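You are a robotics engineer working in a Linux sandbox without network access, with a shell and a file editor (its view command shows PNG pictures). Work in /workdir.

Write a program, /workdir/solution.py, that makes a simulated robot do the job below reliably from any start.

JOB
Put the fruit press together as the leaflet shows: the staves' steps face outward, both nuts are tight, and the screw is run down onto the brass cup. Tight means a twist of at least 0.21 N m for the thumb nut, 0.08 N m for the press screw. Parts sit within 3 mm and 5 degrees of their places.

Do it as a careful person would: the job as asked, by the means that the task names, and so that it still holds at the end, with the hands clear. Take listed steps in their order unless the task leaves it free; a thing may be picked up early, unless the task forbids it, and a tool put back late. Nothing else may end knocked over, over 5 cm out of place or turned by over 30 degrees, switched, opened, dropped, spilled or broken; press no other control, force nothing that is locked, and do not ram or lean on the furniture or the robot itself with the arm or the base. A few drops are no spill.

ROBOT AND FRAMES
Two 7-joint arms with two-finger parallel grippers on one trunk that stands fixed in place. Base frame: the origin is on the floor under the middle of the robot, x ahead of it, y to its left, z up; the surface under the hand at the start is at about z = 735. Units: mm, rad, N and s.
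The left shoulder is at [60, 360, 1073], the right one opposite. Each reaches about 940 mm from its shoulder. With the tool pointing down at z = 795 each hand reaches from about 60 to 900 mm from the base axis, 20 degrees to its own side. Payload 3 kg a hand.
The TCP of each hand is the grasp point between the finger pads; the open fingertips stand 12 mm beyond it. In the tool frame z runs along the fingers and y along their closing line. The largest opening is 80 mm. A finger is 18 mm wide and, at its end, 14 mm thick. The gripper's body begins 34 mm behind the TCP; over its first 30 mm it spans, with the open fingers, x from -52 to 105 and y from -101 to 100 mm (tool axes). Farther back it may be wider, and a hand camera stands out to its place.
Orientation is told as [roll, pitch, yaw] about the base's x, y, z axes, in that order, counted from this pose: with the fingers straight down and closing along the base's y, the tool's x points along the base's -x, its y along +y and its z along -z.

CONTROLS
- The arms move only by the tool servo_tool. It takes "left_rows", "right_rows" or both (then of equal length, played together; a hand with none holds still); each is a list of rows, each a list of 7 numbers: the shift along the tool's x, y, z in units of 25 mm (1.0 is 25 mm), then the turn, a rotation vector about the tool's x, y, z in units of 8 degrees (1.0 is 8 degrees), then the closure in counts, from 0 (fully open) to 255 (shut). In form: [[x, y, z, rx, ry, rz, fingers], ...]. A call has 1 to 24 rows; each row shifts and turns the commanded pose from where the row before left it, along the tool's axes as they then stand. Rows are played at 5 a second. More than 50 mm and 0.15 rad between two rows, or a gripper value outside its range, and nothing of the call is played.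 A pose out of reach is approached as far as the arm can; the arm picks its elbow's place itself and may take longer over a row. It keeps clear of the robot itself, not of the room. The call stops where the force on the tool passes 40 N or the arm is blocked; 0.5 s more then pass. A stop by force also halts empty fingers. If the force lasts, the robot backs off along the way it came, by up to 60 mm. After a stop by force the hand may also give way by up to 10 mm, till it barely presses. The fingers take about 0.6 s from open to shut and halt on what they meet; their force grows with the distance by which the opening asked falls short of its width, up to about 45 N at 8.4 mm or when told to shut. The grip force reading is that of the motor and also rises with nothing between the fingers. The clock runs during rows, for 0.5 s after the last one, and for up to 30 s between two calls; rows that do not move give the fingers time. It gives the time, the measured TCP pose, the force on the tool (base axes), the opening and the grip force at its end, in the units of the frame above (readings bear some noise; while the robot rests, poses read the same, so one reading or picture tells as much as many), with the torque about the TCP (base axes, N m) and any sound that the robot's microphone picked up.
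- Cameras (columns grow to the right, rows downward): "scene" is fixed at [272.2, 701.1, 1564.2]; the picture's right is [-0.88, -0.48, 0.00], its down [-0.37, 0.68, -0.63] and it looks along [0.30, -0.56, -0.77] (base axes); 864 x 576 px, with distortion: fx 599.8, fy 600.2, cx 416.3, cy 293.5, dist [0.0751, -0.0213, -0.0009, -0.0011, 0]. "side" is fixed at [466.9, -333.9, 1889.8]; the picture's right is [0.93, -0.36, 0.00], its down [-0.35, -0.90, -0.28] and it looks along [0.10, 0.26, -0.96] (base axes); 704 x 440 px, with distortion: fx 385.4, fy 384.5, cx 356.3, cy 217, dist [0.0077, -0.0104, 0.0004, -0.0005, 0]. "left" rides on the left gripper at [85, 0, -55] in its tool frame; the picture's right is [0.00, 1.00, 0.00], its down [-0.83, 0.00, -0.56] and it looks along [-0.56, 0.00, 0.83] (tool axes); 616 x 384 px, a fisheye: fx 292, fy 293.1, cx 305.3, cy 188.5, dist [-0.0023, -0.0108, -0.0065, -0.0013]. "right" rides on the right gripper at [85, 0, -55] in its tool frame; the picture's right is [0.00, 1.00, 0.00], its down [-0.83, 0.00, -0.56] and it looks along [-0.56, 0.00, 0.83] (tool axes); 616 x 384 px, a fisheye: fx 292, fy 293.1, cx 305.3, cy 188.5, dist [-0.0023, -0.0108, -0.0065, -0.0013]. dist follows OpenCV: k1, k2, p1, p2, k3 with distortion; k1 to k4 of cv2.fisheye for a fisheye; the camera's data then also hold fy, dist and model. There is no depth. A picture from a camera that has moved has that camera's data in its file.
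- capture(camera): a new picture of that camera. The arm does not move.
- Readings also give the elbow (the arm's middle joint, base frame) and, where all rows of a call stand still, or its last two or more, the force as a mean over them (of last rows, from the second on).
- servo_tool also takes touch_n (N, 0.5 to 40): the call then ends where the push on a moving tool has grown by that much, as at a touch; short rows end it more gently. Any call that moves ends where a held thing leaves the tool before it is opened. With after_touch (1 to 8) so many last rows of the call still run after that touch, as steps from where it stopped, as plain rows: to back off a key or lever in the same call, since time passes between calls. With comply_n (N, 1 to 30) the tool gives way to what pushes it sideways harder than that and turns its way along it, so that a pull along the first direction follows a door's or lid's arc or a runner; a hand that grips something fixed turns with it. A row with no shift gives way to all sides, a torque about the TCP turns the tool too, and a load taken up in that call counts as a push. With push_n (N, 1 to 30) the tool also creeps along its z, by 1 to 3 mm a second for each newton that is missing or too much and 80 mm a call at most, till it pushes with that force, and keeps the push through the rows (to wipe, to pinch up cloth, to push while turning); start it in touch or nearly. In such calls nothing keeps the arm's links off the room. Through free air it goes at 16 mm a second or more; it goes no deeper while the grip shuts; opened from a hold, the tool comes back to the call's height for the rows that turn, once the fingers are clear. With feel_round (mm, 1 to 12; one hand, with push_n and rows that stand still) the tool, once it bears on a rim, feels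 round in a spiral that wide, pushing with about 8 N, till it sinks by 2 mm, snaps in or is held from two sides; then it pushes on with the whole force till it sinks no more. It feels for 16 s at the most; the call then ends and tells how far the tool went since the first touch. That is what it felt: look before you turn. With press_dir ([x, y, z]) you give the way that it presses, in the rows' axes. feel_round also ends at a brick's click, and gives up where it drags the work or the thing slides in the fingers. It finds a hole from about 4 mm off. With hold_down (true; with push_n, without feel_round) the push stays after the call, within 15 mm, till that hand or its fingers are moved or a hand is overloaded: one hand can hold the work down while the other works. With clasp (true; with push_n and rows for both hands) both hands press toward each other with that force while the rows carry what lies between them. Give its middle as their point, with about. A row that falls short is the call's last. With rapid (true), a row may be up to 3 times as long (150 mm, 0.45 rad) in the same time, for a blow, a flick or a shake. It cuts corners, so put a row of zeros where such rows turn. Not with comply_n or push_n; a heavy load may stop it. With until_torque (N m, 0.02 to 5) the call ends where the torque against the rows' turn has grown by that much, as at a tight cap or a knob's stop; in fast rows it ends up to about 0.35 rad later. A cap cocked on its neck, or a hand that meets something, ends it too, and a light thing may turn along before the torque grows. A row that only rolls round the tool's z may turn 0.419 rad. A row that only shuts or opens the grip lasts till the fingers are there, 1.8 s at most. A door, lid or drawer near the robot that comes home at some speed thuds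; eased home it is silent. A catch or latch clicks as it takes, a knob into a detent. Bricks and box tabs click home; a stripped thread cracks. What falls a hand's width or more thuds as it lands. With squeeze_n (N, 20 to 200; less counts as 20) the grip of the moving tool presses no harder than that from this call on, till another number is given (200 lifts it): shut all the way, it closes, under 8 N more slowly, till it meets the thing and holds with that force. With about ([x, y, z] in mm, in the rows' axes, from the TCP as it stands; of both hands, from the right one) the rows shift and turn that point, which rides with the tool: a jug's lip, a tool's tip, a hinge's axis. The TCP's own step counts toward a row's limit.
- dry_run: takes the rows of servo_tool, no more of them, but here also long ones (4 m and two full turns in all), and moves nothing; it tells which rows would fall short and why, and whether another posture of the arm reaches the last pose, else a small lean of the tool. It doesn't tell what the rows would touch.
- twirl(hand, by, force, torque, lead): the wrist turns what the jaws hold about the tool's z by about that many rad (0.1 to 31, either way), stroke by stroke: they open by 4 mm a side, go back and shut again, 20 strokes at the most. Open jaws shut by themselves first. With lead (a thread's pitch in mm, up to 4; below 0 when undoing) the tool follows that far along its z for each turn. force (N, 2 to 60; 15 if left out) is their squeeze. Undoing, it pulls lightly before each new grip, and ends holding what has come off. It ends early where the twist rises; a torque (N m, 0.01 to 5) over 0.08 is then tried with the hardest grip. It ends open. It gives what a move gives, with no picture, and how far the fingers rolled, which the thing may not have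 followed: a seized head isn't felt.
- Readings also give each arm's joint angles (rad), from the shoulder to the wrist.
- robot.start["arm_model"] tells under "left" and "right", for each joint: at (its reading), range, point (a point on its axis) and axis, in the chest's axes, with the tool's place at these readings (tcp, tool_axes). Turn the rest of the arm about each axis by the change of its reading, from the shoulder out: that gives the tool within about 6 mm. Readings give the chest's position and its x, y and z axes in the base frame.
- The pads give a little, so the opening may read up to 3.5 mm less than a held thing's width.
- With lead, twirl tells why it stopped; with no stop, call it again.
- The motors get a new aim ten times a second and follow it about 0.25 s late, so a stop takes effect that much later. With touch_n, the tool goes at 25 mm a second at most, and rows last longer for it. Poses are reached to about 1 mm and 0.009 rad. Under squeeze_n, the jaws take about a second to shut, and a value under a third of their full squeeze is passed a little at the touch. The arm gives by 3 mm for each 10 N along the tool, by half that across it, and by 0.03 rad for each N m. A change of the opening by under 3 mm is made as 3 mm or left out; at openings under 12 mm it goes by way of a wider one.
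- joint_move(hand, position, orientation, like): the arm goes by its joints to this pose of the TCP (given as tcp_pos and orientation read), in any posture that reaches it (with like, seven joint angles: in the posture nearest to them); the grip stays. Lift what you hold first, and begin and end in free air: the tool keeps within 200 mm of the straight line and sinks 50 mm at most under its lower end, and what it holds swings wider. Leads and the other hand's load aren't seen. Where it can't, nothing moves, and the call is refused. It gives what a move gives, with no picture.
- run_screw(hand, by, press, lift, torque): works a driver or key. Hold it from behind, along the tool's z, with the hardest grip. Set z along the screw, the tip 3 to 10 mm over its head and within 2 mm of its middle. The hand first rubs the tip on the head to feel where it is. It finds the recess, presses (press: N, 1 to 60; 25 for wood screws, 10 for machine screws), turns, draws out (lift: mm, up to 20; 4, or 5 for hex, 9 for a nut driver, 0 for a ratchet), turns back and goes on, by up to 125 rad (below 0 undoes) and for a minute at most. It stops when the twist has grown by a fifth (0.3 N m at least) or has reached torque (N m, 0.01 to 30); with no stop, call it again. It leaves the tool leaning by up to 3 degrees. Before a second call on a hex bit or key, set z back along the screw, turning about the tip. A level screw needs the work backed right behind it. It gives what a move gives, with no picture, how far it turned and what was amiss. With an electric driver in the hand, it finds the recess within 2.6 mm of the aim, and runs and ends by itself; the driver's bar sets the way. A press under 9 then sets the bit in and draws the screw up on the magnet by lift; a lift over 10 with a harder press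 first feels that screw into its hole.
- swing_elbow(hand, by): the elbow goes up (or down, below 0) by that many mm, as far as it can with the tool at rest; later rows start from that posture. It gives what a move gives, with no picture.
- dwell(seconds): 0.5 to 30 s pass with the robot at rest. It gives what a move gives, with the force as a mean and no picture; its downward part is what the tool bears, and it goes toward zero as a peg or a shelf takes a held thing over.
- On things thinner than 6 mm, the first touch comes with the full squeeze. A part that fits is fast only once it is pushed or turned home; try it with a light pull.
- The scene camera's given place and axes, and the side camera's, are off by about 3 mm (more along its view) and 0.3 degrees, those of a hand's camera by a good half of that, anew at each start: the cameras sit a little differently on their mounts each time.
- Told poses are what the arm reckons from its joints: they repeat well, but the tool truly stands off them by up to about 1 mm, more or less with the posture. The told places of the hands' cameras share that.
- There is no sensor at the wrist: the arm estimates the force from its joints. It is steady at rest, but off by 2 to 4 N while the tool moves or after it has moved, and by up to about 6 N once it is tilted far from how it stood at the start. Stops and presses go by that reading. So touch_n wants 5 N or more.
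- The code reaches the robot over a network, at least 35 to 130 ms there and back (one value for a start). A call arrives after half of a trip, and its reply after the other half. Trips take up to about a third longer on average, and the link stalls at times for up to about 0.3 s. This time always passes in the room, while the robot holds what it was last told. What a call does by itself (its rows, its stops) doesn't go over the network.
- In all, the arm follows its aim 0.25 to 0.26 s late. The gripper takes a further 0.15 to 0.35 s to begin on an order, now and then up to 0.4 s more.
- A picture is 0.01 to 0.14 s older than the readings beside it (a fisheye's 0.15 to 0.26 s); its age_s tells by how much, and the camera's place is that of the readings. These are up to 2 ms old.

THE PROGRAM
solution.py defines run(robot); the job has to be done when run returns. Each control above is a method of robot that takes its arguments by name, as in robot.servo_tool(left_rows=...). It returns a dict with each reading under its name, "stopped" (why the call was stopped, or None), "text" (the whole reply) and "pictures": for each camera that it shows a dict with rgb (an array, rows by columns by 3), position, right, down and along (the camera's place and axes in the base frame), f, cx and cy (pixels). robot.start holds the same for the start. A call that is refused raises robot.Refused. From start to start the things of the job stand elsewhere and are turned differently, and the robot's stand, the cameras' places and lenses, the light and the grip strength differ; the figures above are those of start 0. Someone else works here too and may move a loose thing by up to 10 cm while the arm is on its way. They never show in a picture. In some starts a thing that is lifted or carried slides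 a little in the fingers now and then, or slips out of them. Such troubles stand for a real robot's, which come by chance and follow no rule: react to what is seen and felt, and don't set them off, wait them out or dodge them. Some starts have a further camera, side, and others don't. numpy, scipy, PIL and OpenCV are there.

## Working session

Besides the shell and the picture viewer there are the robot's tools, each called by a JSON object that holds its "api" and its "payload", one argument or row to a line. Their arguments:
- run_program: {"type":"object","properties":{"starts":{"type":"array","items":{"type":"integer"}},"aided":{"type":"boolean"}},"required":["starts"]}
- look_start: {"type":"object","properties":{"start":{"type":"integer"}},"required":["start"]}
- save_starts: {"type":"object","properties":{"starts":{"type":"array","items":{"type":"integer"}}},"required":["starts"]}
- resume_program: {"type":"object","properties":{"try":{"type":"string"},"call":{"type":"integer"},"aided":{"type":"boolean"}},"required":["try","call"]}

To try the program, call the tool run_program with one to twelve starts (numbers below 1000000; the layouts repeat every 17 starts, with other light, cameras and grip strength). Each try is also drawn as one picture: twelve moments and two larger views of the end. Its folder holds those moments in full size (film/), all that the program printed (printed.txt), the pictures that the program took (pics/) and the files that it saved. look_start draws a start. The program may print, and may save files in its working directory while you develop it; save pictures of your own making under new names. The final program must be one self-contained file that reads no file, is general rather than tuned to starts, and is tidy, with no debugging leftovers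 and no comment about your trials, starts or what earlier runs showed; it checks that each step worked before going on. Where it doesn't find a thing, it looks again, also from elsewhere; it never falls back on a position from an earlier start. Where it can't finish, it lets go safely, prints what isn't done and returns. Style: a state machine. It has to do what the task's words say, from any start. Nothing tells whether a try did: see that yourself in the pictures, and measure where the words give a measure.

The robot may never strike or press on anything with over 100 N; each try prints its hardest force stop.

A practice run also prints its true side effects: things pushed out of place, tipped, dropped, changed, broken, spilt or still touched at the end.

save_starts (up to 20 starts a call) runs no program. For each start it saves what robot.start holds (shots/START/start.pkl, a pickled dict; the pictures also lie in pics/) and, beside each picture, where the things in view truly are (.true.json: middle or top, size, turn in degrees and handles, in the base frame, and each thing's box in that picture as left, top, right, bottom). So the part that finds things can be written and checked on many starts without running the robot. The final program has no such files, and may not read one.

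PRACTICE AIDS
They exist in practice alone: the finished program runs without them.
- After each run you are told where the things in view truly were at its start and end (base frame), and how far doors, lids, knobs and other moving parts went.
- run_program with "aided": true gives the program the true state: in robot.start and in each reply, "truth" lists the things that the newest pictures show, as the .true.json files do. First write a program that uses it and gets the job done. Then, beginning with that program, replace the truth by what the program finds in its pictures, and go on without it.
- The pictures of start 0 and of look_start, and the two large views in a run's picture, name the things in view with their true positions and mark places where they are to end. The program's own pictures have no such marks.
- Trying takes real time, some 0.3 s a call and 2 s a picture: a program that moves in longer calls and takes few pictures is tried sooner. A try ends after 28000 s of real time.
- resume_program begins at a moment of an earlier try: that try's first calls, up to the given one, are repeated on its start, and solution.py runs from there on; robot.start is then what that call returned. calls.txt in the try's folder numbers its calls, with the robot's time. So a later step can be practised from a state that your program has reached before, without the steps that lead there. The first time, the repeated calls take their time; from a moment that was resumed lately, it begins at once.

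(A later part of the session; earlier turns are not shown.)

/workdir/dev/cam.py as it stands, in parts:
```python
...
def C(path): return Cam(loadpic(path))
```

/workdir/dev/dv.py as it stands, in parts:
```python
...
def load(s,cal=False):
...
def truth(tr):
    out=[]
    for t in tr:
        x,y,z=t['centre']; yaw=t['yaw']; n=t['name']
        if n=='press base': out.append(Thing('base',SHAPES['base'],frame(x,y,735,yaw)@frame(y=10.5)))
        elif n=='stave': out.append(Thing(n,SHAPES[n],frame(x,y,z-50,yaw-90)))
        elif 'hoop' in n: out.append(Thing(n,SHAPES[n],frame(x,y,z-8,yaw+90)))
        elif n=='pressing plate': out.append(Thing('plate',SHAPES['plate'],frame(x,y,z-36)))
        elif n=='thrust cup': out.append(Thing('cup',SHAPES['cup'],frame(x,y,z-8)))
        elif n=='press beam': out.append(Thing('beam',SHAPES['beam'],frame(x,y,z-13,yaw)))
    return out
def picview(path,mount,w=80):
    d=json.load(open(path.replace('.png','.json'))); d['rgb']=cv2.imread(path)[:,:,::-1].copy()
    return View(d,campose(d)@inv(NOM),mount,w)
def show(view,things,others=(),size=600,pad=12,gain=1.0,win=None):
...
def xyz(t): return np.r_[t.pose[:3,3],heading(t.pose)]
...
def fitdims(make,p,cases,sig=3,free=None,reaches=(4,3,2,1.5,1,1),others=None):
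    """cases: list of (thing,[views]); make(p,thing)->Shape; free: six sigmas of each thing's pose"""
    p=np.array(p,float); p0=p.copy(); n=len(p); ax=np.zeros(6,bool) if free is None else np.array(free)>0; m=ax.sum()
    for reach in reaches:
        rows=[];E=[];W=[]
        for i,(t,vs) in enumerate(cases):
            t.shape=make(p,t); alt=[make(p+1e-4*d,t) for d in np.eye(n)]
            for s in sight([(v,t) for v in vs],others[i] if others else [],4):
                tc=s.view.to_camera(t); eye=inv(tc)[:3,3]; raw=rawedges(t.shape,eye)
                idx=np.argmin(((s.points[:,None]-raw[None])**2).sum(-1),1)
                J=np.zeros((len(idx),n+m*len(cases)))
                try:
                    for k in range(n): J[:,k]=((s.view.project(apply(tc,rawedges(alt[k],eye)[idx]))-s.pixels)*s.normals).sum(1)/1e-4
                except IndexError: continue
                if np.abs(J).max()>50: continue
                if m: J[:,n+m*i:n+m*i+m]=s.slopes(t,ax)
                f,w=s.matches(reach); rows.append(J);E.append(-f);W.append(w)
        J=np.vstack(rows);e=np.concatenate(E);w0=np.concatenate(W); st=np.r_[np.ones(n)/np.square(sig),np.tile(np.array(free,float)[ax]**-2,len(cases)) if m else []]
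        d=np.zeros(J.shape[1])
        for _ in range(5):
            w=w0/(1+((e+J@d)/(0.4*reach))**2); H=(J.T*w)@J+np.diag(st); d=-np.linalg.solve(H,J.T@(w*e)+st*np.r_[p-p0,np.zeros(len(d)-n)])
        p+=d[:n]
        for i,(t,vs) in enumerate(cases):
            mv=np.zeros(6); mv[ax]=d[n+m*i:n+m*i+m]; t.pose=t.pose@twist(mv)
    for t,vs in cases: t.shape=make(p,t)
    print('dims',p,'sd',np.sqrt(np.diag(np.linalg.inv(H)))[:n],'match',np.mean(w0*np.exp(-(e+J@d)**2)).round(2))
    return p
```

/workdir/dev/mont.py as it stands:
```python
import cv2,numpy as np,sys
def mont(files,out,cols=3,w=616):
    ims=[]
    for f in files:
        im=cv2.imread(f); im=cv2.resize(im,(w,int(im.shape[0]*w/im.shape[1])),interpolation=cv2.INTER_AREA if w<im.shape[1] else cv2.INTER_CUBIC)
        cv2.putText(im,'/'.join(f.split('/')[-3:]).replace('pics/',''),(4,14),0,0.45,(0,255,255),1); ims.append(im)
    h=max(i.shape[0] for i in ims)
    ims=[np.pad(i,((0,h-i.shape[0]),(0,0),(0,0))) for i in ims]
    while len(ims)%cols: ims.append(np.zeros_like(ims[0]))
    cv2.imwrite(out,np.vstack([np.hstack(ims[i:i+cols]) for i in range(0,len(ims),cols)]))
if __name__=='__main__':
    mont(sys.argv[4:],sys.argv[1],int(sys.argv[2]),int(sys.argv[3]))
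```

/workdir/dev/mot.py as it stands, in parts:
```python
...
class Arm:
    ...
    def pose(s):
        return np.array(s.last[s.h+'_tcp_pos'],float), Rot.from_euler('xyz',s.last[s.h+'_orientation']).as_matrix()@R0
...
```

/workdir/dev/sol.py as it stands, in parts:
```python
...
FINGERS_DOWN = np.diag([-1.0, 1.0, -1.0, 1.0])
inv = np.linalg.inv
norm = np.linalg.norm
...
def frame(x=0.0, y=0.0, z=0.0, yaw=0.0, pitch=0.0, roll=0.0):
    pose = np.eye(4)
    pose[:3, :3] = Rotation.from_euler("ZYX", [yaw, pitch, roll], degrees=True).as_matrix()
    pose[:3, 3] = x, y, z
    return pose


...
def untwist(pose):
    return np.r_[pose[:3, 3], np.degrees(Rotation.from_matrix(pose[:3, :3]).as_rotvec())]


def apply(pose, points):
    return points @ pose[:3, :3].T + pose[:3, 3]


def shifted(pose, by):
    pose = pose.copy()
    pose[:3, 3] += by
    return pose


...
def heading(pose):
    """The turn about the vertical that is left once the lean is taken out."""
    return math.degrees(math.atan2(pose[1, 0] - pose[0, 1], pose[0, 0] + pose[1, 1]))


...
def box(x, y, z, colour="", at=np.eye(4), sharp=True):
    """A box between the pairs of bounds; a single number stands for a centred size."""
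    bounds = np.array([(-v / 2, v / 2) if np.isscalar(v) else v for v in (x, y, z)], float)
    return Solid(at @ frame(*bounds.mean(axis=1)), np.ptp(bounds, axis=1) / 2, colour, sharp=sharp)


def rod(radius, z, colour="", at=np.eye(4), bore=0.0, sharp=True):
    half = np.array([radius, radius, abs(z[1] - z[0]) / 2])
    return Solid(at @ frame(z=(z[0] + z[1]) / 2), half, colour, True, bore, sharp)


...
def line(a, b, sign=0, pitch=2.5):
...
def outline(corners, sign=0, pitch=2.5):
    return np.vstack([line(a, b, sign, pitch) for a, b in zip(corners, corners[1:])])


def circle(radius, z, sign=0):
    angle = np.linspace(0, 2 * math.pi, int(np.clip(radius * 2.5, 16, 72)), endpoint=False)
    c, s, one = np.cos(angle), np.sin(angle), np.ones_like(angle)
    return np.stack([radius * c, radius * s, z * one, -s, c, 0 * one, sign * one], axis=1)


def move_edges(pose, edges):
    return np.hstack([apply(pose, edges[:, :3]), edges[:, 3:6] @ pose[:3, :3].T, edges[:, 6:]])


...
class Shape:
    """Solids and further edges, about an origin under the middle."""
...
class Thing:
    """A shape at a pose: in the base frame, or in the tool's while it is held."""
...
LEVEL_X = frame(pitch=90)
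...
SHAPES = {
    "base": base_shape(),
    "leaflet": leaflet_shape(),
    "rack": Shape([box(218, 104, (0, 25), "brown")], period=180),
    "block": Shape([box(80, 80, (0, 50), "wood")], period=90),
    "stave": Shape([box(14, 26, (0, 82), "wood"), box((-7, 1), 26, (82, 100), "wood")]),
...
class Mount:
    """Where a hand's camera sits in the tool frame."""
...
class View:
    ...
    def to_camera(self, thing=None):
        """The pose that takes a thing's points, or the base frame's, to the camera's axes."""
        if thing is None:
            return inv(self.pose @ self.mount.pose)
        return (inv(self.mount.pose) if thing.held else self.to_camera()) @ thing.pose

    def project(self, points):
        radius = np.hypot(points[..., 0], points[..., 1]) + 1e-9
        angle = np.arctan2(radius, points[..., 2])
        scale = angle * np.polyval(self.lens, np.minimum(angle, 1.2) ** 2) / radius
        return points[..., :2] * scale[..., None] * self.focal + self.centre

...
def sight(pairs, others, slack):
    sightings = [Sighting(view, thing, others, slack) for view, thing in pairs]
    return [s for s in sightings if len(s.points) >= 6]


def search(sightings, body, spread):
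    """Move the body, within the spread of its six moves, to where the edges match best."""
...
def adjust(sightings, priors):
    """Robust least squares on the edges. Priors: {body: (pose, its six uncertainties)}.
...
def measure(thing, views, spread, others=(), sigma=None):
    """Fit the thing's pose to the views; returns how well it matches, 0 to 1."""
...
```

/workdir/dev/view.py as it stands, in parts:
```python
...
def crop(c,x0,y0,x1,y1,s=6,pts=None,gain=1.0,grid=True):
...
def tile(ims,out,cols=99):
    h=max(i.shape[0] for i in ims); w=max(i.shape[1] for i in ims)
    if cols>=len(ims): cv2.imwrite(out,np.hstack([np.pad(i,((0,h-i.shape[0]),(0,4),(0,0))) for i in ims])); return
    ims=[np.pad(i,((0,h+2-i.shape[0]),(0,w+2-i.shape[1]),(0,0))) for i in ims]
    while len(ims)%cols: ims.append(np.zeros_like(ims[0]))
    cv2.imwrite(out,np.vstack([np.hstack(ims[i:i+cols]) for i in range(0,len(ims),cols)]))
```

View /workdir/out/a.png

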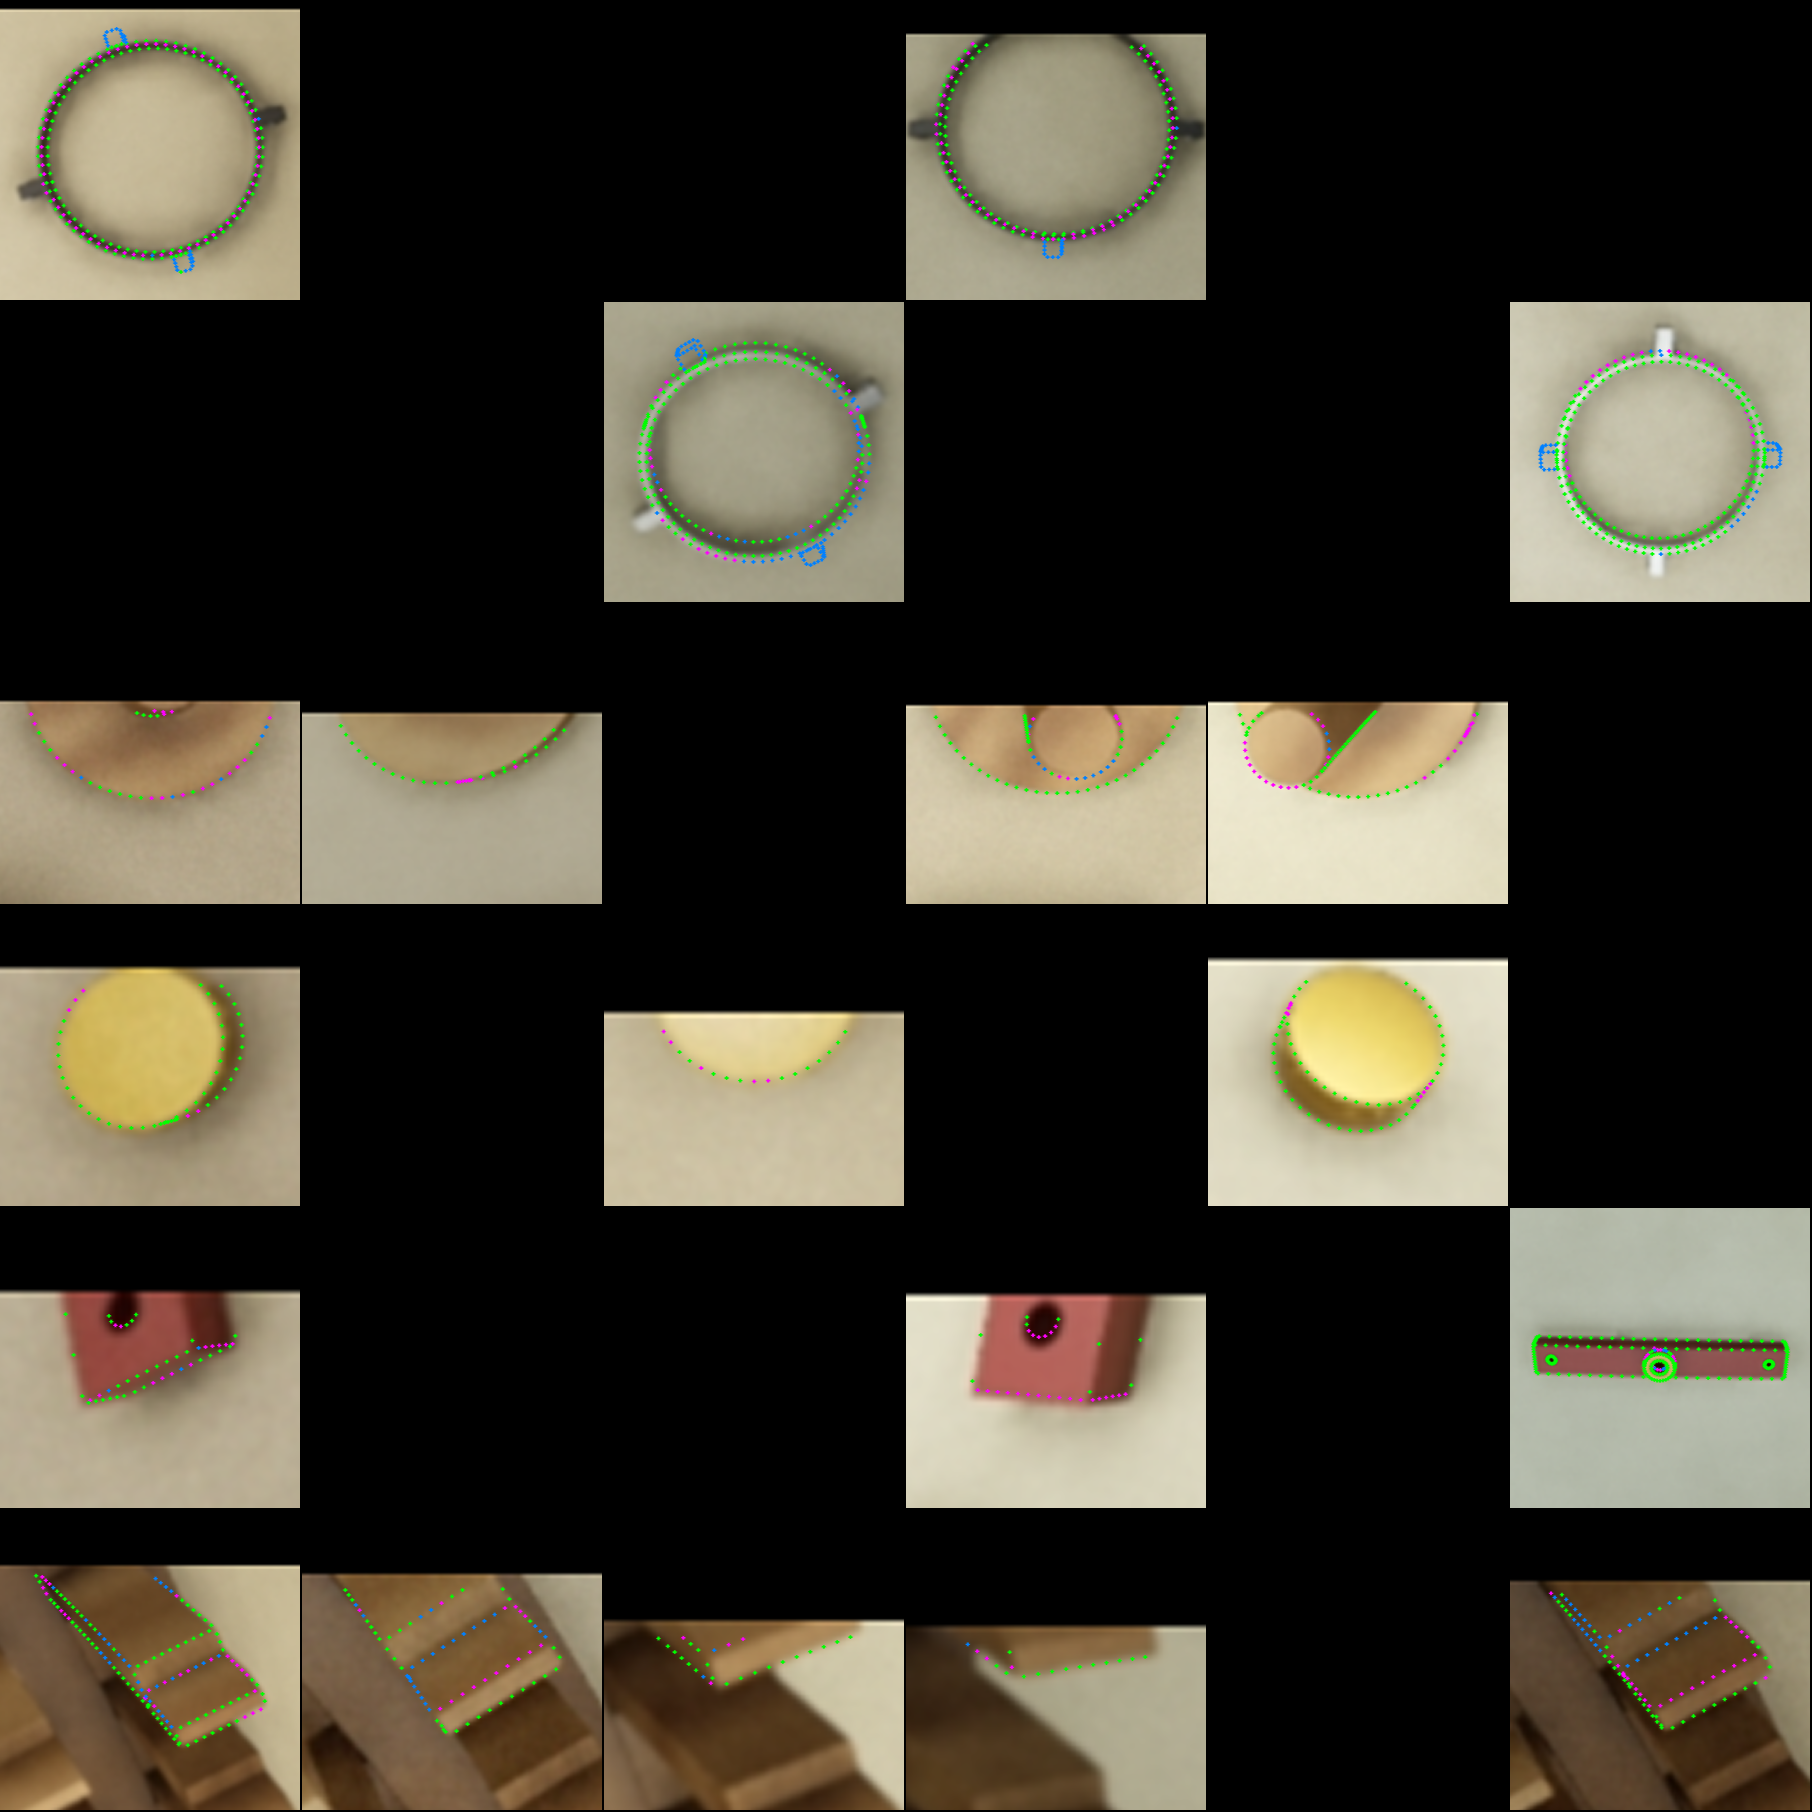

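```bash
cd /workdir/dev && sed -i "s/frame(x,y,z-8,yaw+90)/frame(x,y,z-8,yaw)/" dv.py && cat >> dv.py <<'E'
def start0():
    M={h:Mount(NOM.copy()) for h in('left','right')}
    try:
        c=pickle.load(open('/workdir/dev/cal0.pkl','rb'))
        for h in M: M[h].pose=c[h]
    except FileNotFoundError: pass
    tr=json.load(open('/workdir/shots/0/pics/000_side.true.json')); tr=tr['things'] if isinstance(tr,dict) else tr
    return M,truth(tr)
def runviews(run,M,w=80):
    out={}
    for f in sorted(glob.glob(f'/workdir/runs/{run}_start*/pics/*.png')):
        n,h=f.split('/')[-1][:-4].split('_')
        if h in M: out[n+h[0]]=picview(f,M[h],w); out[n+h[0]].h=h
    return out
E
cat > t.py <<'E'
from dv import *
for s in SHAPES['base'].solids: s.sharp=False
M,T=start0(); print([t.name for t in T])
V=runviews('003',M)
for k,v in V.items(): print(k,v.pose[:3,3].round(),round(heading(v.pose@FINGERS_DOWN)),end=' | ')
for h in M:
    vs=[v for v in V.values() if v.h==h]; base=Thing('base',SHAPES['base'],T[0].pose.copy()); M[h].pose=NOM
    S=sight([(v,v.fingers) for v in vs],[],8); search(S,M[h],[6,6,7,0,0,0])
    measure(base,vs,[4,4,4,0,0,3])
    pri={M[h]:(NOM,[2,2,2.5,.15,.15,.15]),base:(base.pose,[9,9,9,0,0,9])}; pri.update({v:(v.pose,[.3,.3,.3,.06,.06,.06]) for v in vs})
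    for _ in range(2): q=adjust(sight([(v,base) for v in vs]+[(v,v.fingers) for v in vs],[],2),pri)
    print(h,q,untwist(inv(NOM)@M[h].pose),xyz(base))
pickle.dump({h:M[h].pose for h in M},open('cal0.pkl','wb'))
E
python3 t.py; cd ..; python3 dev/mont.py out/a.png 6 340 $(ls runs/003_start0/pics/*.png | grep -v '000_')
```

```text
['base', 'stave', 'stave', 'stave', 'stave', 'stave', 'stave', 'stave', 'stave', 'stave', 'stave', 'wide hoop', 'narrow hoop', 'plate', 'cup', 'beam']
000l [ 515.  171. 1111.] 0 | 000r [ 460. -290. 1079.] 0 | 003l [562. 100. 917.] 0 | 006l [566.  91. 915.] 60 | 008l [565. 109. 917.] -60 | 011l [572. 110. 916.] -90 | 013l [571. 153. 865.] -90 | 017l [468. 102. 867.] 0 | 020l [525. 102. 866.] 0 | 024l [580. 395. 813.] 0 | 026l [580. 395. 812.] 60 | 029l [579. 395. 813.] -60 | 031l [542. 385. 822.] 15 | 035l [839. 301. 837.] 0 | 037l [841. 292. 838.] 30 | 042r [ 516. -124.  959.] 0 | 045r [ 535. -172.  959.] 45 | 047r [ 581. -192.  959.] 90 | 050r [535. -78. 958.] -45 | 054r [ 583. -134.  901.] 90 | 056r [ 582. -135.  935.] 90 | 059r [482. -96. 965.] 90 | 063r [ 507. -325.  849.] 0 | 065r [ 477. -325.  843.] 0 | 070r [ 624. -391.  906.] 0 | 072r [ 605. -391.  892.] 0 | 076r [ 635. -405.  889.] 90 | 081r [ 729. -410.  860.] 18 | 084r [ 755. -390.  803.] 90 | 089r [ 514. -505.  780.] 0 | 091r [ 480. -506.  797.] 0 | left 0.9079289424053913 [-2.12 -1.4   1.84 -0.07 -0.03 -0.15] [ 582.86 -123.01  735.99  176.51]
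right 0.9428913567820695 [-0.74 -2.47 -2.51  0.02  0.05  0.01] [ 581.8  -122.65  733.95  176.44]
```

View /workdir/out/a.png

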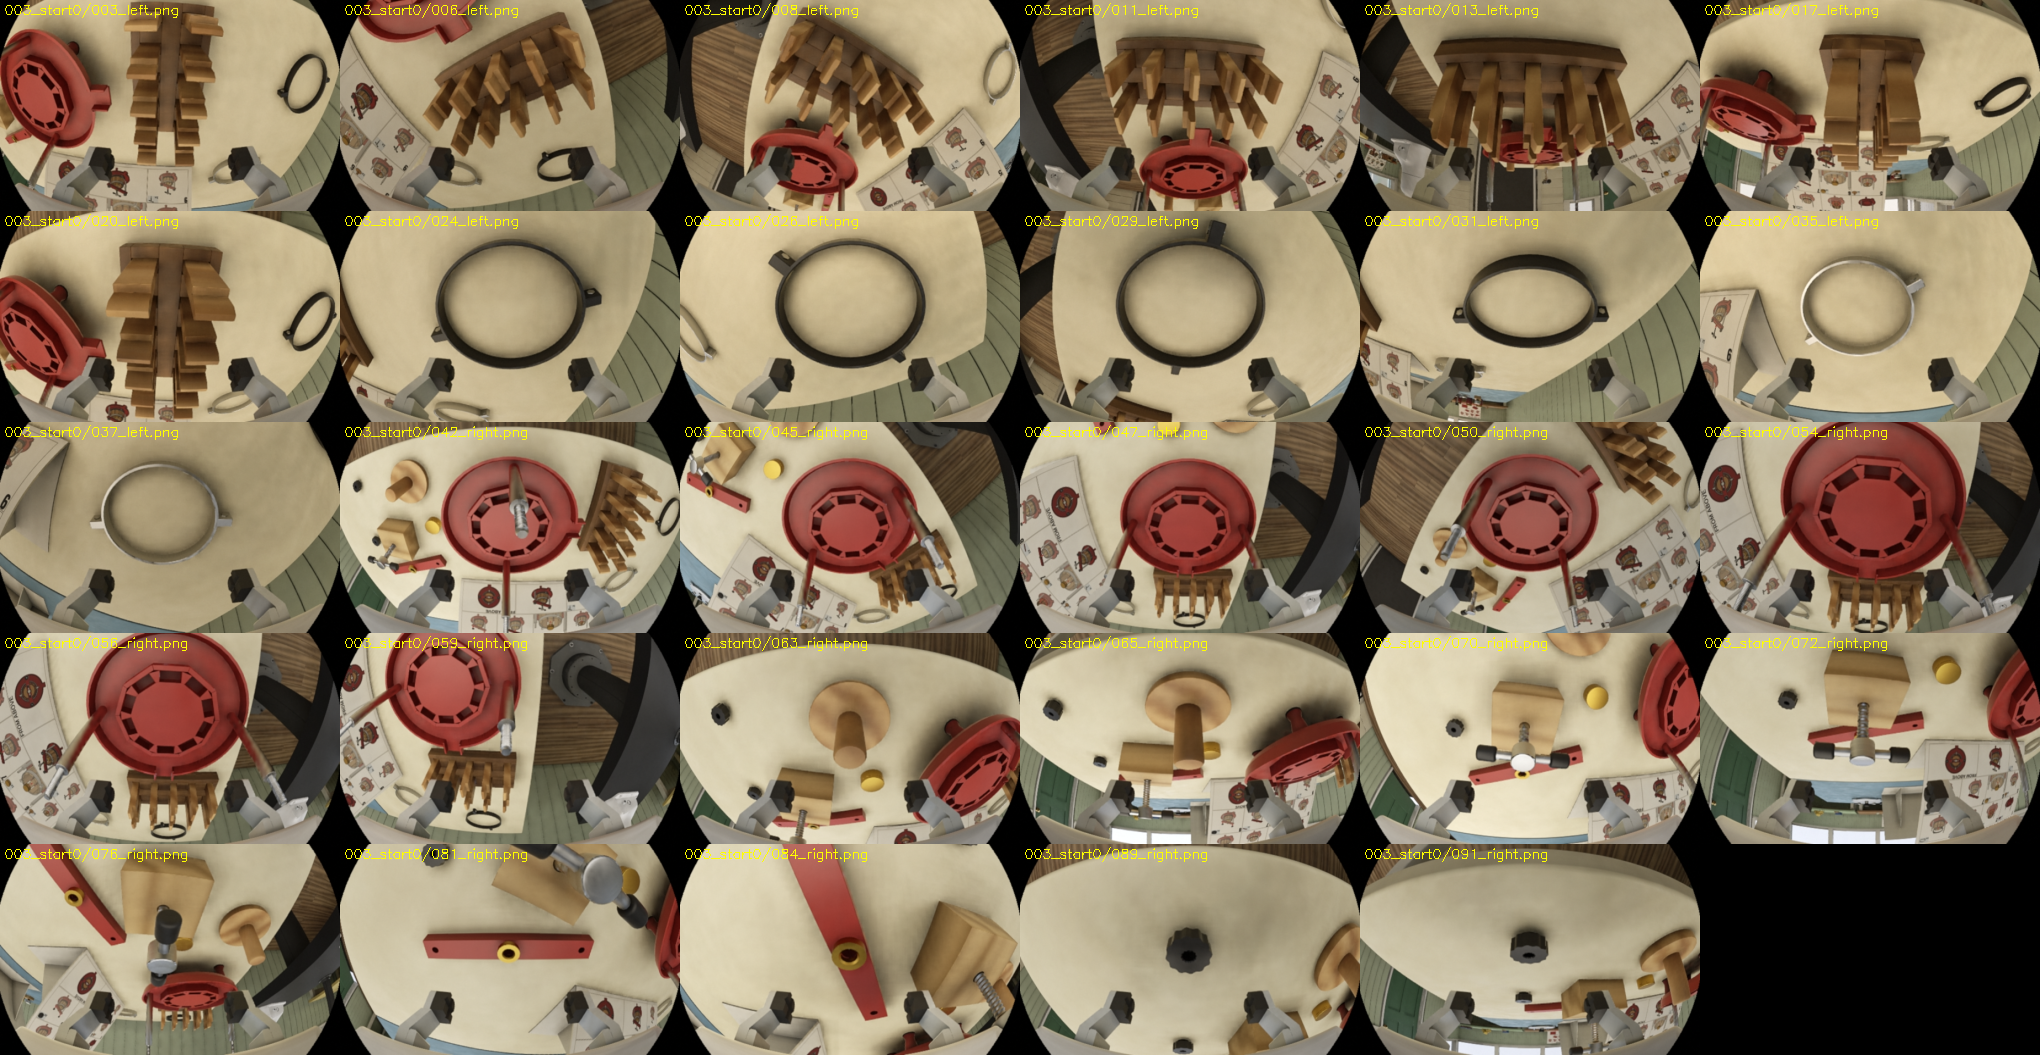

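```bash
cd /workdir/dev && cat > c4.py <<'E'
from dv import *
M,T=start0(); V=runviews('003',M); N={t.name:t for t in T}
def go(t,keys,make,p,free,O=[],spread=4,reaches=(5,4,3,2,1.5,1,1)):
    vs=[V[k] for k in keys.split()]; t.shape=make(p,t); measure(t,vs,[spread,spread,0,0,0,3*free[5]],O)
    print(t.name,end=' '); fitdims(make,p,[(t,vs)],free=free,reaches=reaches,others=[O]); print('   ',xyz(t))
    return vs
def hoop(p,t):
    R,r,h,L,w,l0,l1=p
    return Shape([rod(R,(0,h),bore=r)]+[box((R,L),w,(l0,l1),at=frame(yaw=a)) for a in(0,180)])
ims=[]; f=[2,2,.5,0,0,1]; g=[2,2,.5,0,0,0]
t=N['wide hoop']; vs=go(t,'024l 026l 029l 031l',hoop,[69,65,16,85.5,10,0,16],f); ims+=[show(vs[0],[t],gain=1.5)]
t=N['narrow hoop']; vs=go(t,'035l 037l',hoop,[63,59,16,79.5,10,0,16],f); ims+=[show(vs[0],[t])]
t=N['plate']; vs=go(t,'063r 065r 076r 042r',lambda p,t:Shape([rod(p[0],(0,p[1])),rod(p[2],(p[1],p[3]))]),[46.5,12,13.5,72],g)
t=N['cup']; vs=go(t,'063r 070r 072r 045r',lambda p,t:Shape([rod(p[0],(0,p[1]))]),[18,17],g)
t=N['beam']; vs=go(t,'081r 084r 076r',lambda p,t:Shape([box(p[0],p[1],(0,p[2])),rod(p[3],(p[2],p[4]),bore=p[5])],np.vstack([move_edges(frame(x),circle(p[6],p[2],-1)) for x in(-p[7],p[7])])),[228,30,16,13.5,26,6.5,4.5,98],f); ims+=[show(vs[1],[t])]
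t=Thing('nut',None,frame(509,-505,735)); vs=go(t,'089r 091r 063r 065r',lambda p,t:Shape([rod(p[0],(0,p[1]),bore=p[2])]),[14.5,16,4.5],g,spread=12); ims+=[show(vs[0],[t],gain=1.5)]
t=Thing('screw',None,frame(640,-391,735,88))
def screw(p,t):
    a=frame(z=p[4])@LEVEL_X
    return Shape([rod(p[0],(50,p[1])),rod(p[2],(p[1],p[3])),rod(p[5],(-p[6],p[6]),at=a),rod(p[7],(p[6],p[8]),at=a),rod(p[7],(-p[8],-p[6]),at=a)])
vs=go(t,'070r 072r 076r 081r',screw,[6,98,11.5,116,107,4,26,7.5,44],f,spread=12); ims+=[show(vs[1],[t])]
b=Thing('block',None,t.pose.copy()); vs=go(b,'070r 072r 076r 084r 063r',lambda p,t:Shape([box(p[0],p[1],(0,p[2]))]),[80,80,50],f,[t])
st=[t for t in T if t.name=='stave']
r=Thing('rack',None,frame(*np.mean([s.pose[:2,3] for s in st],0),735,-3)); vs=go(r,'003l 006l 008l 011l 013l 017l',lambda p,t:Shape([box(p[0],p[1],(0,p[2]))]),[218,104,25],f,st)
ims+=[show(V['013l'],[st[5]],st+[r],gain=1.4,win=(310,250,45))]
tile(ims,'../out/a.png',3)
E
python3 c4.py
```

```text
wide hoop dims [68.6  65.63 15.06 84.95  9.71 -0.01 14.92] sd [0.05 0.06 0.13 0.13 0.19 0.3  0.16] match 0.63
    [579.68 394.99 736.6  106.55]
narrow hoop dims [62.35 59.83 16.26 78.66  8.44  1.68 16.05] sd [0.15 0.16 0.31 0.3  0.31 0.98 0.4 ] match 0.43
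    [852.89 285.59 733.61 121.45]
plate Traceback (most recent call last):
  File "/workdir/dev/c4.py", line 13, in <module>
    t=N['plate']; vs=go(t,'063r 065r 076r 042r',lambda p,t:Shape([rod(p[0],(0,p[1])),rod(p[2],(p[1],p[3]))]),[46.5,12,13.5,72],g)
                     ~~^^^^^^^^^^^^^^^^^^^^^^^^^^^^^^^^^^^^^^^^^^^^^^^^^^^^^^^^^^^^^^^^^^^^^^^^^^^^^^^^^^^^^^^^^^^^^^^^^^^^^^^^^^
  File "/workdir/dev/c4.py", line 5, in go
    print(t.name,end=' '); fitdims(make,p,[(t,vs)],free=free,reaches=reaches,others=[O]); print('   ',xyz(t))
                           ~~~~~~~^^^^^^^^^^^^^^^^^^^^^^^^^^^^^^^^^^^^^^^^^^^^^^^^^^^^^^
  File "/workdir/dev/dv.py", line 68, in fitdims
    J=np.vstack(rows);e=np.concatenate(E);w0=np.concatenate(W); st=np.r_[np.ones(n)/np.square(sig),np.tile(np.array(free,float)[ax]**-2,len(cases)) if m else []]
    return _nx.concatenate(arrs, 0, dtype=dtype, casting=casting)
           ~~~~~~~~~~~~~~~^^^^^^^^^^^^^^^^^^^^^^^^^^^^^^^^^^^^^^^
ValueError: need at least one array to concatenate
```

View /workdir/out/a.png

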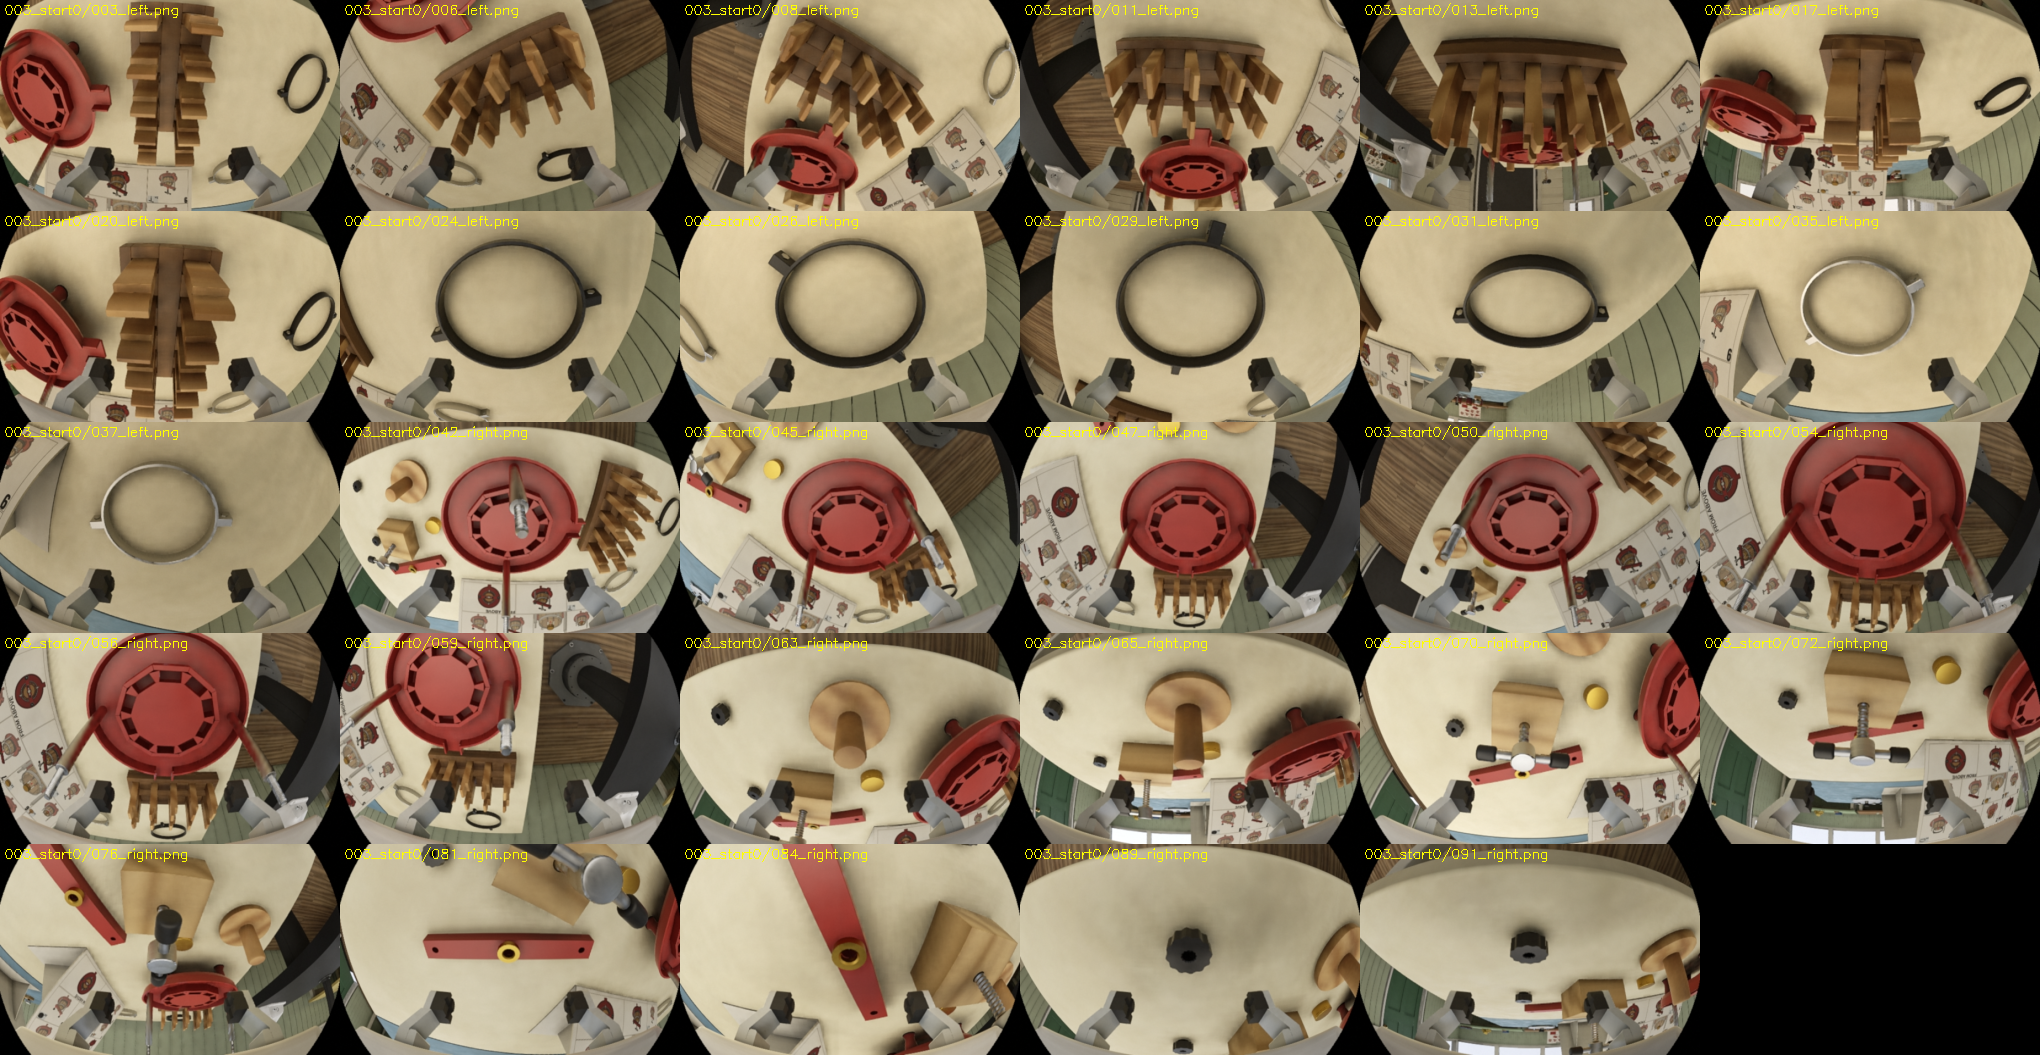

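```bash
cd /workdir/dev && sed -i 's/p=np.array(p,float); p0=p.copy()/p=np.array(p,float)*1.0007+0.003; p0=p.copy()/' dv.py && sed -i 's/f=\[2,2,.5,0,0,1\]; g=\[2,2,.5,0,0,0\]/f=[2,2,1,0,0,1]; g=[2,2,1,0,0,0]/' c4.py && python3 c4.py
```

```text
wide hoop dims [68.6  65.62 15.05 84.95  9.7  -0.01 14.92] sd [0.05 0.06 0.13 0.13 0.19 0.3  0.16] match 0.63
    [579.67 394.99 736.61 106.55]
narrow hoop dims [62.31 59.78 16.21 78.64  8.43  1.67 16.03] sd [0.17 0.18 0.34 0.31 0.31 1.02 0.42] match 0.43
    [852.83 285.59 733.74 121.44]
plate dims [46.36  9.95 13.6  70.65] sd [0.07 0.24 0.06 0.26] match 0.67
    [ 506.98 -325.94  735.14    0.  ]
cup dims [17.92 17.67] sd [0.09 0.47] match 0.61
    [ 612.17 -289.83  731.28    0.  ]
beam dims [227.39  29.77  17.34  13.5   25.55   7.75   4.34  97.99] sd [0.41 0.15 0.34 0.07 0.35 0.12 0.14 0.24] match 0.65
    [ 754.78 -402.13  734.53  -71.96]
nut dims [13.99 17.43  5.64] sd [0.15 0.48 0.26] match 0.17
    [ 501.31 -505.45  731.71    0.  ]
screw dims [  5.51  97.53  11.88 117.37 107.92   4.71  26.22   7.75  45.2 ] sd [0.1  0.44 0.07 0.38 0.37 0.1  0.1  0.06 0.15] match 0.48
    [ 640.55 -397.15  733.51   82.29]
block dims [85.49 84.02 49.43] sd [0.14 0.13 0.21] match 0.56
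    [ 640.6  -397.02  735.24   82.55]
rack dims [208.2  102.92  25.32] sd [0.25 0.15 0.22] match 0.62
    [571.23  99.78 736.37  -2.61]
```

View /workdir/out/a.png

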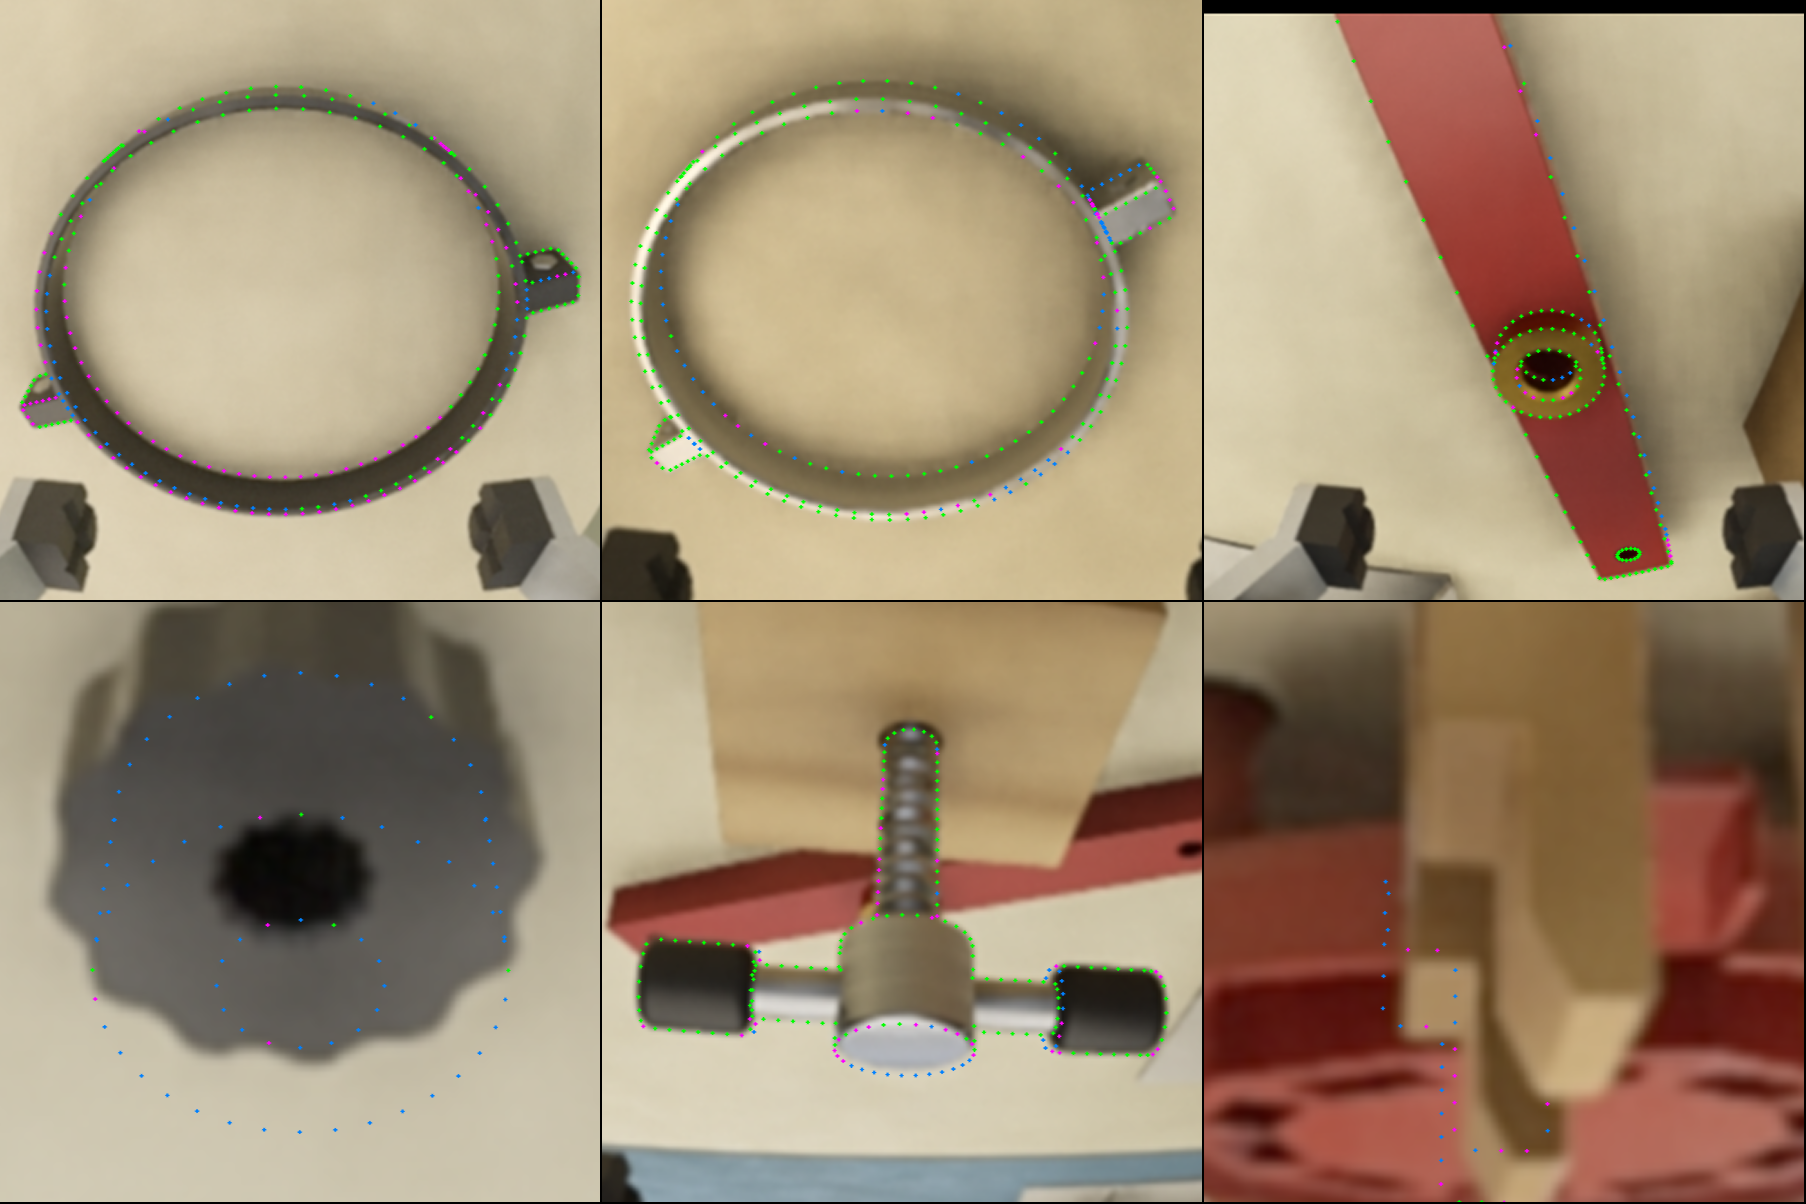

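```bash
cd /workdir/dev && cat > c5.py <<'E'
from dv import *
M,T=start0(); V=runviews('003',M); N={t.name:t for t in T}
def nut(p,t):
    r,a,h,b=p; A=np.radians(np.arange(0,360,5.)); E=[]
    for z in(0.2,h):
        R=r+a*np.cos(12*A); dR=-12*a*np.sin(12*A); c,s=np.cos(A),np.sin(A); d=np.stack([dR*c-R*s,dR*s+R*c,0*A],1); d/=norm(d,axis=1)[:,None]
        E.append(np.c_[R*c,R*s,0*A+z,d,0*A])
    return Shape([rod(r-0.3,(0,h),sharp=False)],np.vstack(E+[circle(b,h,-1)]))
t=Thing('nut',nut([14.7,.8,16,4.5],None),frame(513,-505,734)); vs=[V[k] for k in '089r 091r'.split()]
print(measure(t,vs,[8,8,1,0,0,15]),xyz(t)); fitdims(nut,[14.7,.8,16,4.5],[(t,vs)],free=[2,2,1,0,0,3],reaches=(4,3,2,1.5,1,1)); print(xyz(t))
ims=[show(vs[0],[t],gain=1.5,size=450),show(vs[1],[t],gain=1.5,size=450)]
def stave(p,t):
    th,w,zs,xt,zc,xc,h=p; a=-th/2; E=[]
    prof=[(a,zs),(a,h),(xc,h),(xt,zc),(xt,zs)]
    for y in(-w/2,w/2): E.append(outline([(x,y,z) for x,z in prof]))
    for x,z in prof[1:]: E.append(line((x,-w/2,z),(x,w/2,z)))
    return Shape([box(th,w,(0,zs)),box((a,xt),w,(zs,zc),sharp=False),box((a,xc),w,(zc,h),sharp=False)],np.vstack(E))
p0=[14,26,82,1,95,-1.2,100]
st=[t for t in T if t.name=='stave']; r=Thing('rack',Shape([box(208,103,(0,25))]),frame(571.2,99.8,736,-2.6))
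vs=[V[k] for k in '003l 006l 008l 011l 013l 017l 020l'.split()]
for t in st: t.shape=stave(p0,t); t.pose=shifted(t.pose,[1.2,0.8,1])
for t in st: print(round(measure(t,vs,[3,3,1,0,0,2],st+[r]),2),untwist(inv(r.pose)@t.pose)[:3],end=' ')
p=fitdims(stave,p0,[(t,vs) for t in st],free=[1,1,1,.5,.5,1],reaches=(3,2,1.5,1,1),others=[st+[r]]*10)
print([untwist(inv(r.pose)@t.pose@frame(yaw=180)) for t in st[:3]])
ims+=[show(V['013l'],st[4:6],st+[r],gain=1.4,win=(310,250,45),size=450),show(V['011l'],st[2:8],st+[r],gain=1.4,size=450)]
W=runviews('005',M,7.1); print([(k,v.pose[:3,3].round().tolist()) for k,v in W.items()][:8])
from view import crop,C
fs=sorted(glob.glob('../runs/005_start0/pics/*left.png'))
ims+=[cv2.resize(crop(C(f),220,120,400,340,3,grid=False,gain=1.3),(450,550)) for f in fs[1:5]]
tile(ims,'../out/a.png',4)
E
python3 c5.py
```

```text
0.07493005531407386 [ 506.83 -501.72  733.93   -7.56]
dims [13.46  1.06 14.04  0.7 ] sd [0.16 0.22 0.42 0.27] match 0.15
[ 507.21 -501.37  733.94  -12.61]
0.35 [-83.81  25.92   7.63] 0.42 [-83.64 -25.75   7.46] 0.35 [-42.09  24.21   7.43] 0.4 [-42.15 -26.96   8.72] 0.35 [ 0.15 25.73  8.39] 0.43 [ -0.1  -25.23   8.58] 0.44 [42.28 25.78  6.67] 0.45 [ 42.02 -25.92   7.53] 0.44 [84.22 25.85  7.07] 0.47 [ 84.92 -27.8    6.4 ] dims [13.69 25.57 82.41  0.94 94.03 -2.08 99.95] sd [0.05 0.05 0.32 0.05 0.36 0.06 0.31] match 0.44
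[array([-83.91,  26.1 ,   7.49,   0.13,   0.08,  -0.01]), array([-83.92, -26.17,   7.52,  -0.26,   0.15,  -0.06]), array([-42.36,  23.55,   8.03,  -0.35,   0.15,   0.17])]
[('000l', [515.0, 171.0, 1111.0]), ('000r', [460.0, -290.0, 1079.0]), ('014l', [586.0, -70.0, 906.0]), ('021l', [584.0, -70.0, 875.0]), ('035l', [554.0, -79.0, 905.0]), ('040l', [553.0, -78.0, 876.0]), ('054l', [535.0, -102.0, 905.0]), ('062l', [532.0, -102.0, 876.0])]
```

```bash
cd /workdir/dev && python3 - <<'E'
from dv import *
M,T=start0(); V=runviews('003',M)
for k in('089r','091r'):
    v=V[k]; g=v.image.sum(2)[140:260,260:360]; y,x=np.nonzero(g<g.min()+25); uv=np.array([x.mean()+260,y.mean()+140])
    X,Y=np.meshgrid(np.arange(480,560,.25),np.arange(-530,-480,.25)); P=np.stack([X,Y,0*X+750],-1); d=norm(v.project(apply(v.to_camera(),P))-uv,axis=-1); print(P.reshape(-1,3)[d.argmin()])
E
```

```text
[ 491.25 -506.    750.  ]
[ 489.  -506.5  750. ]
```

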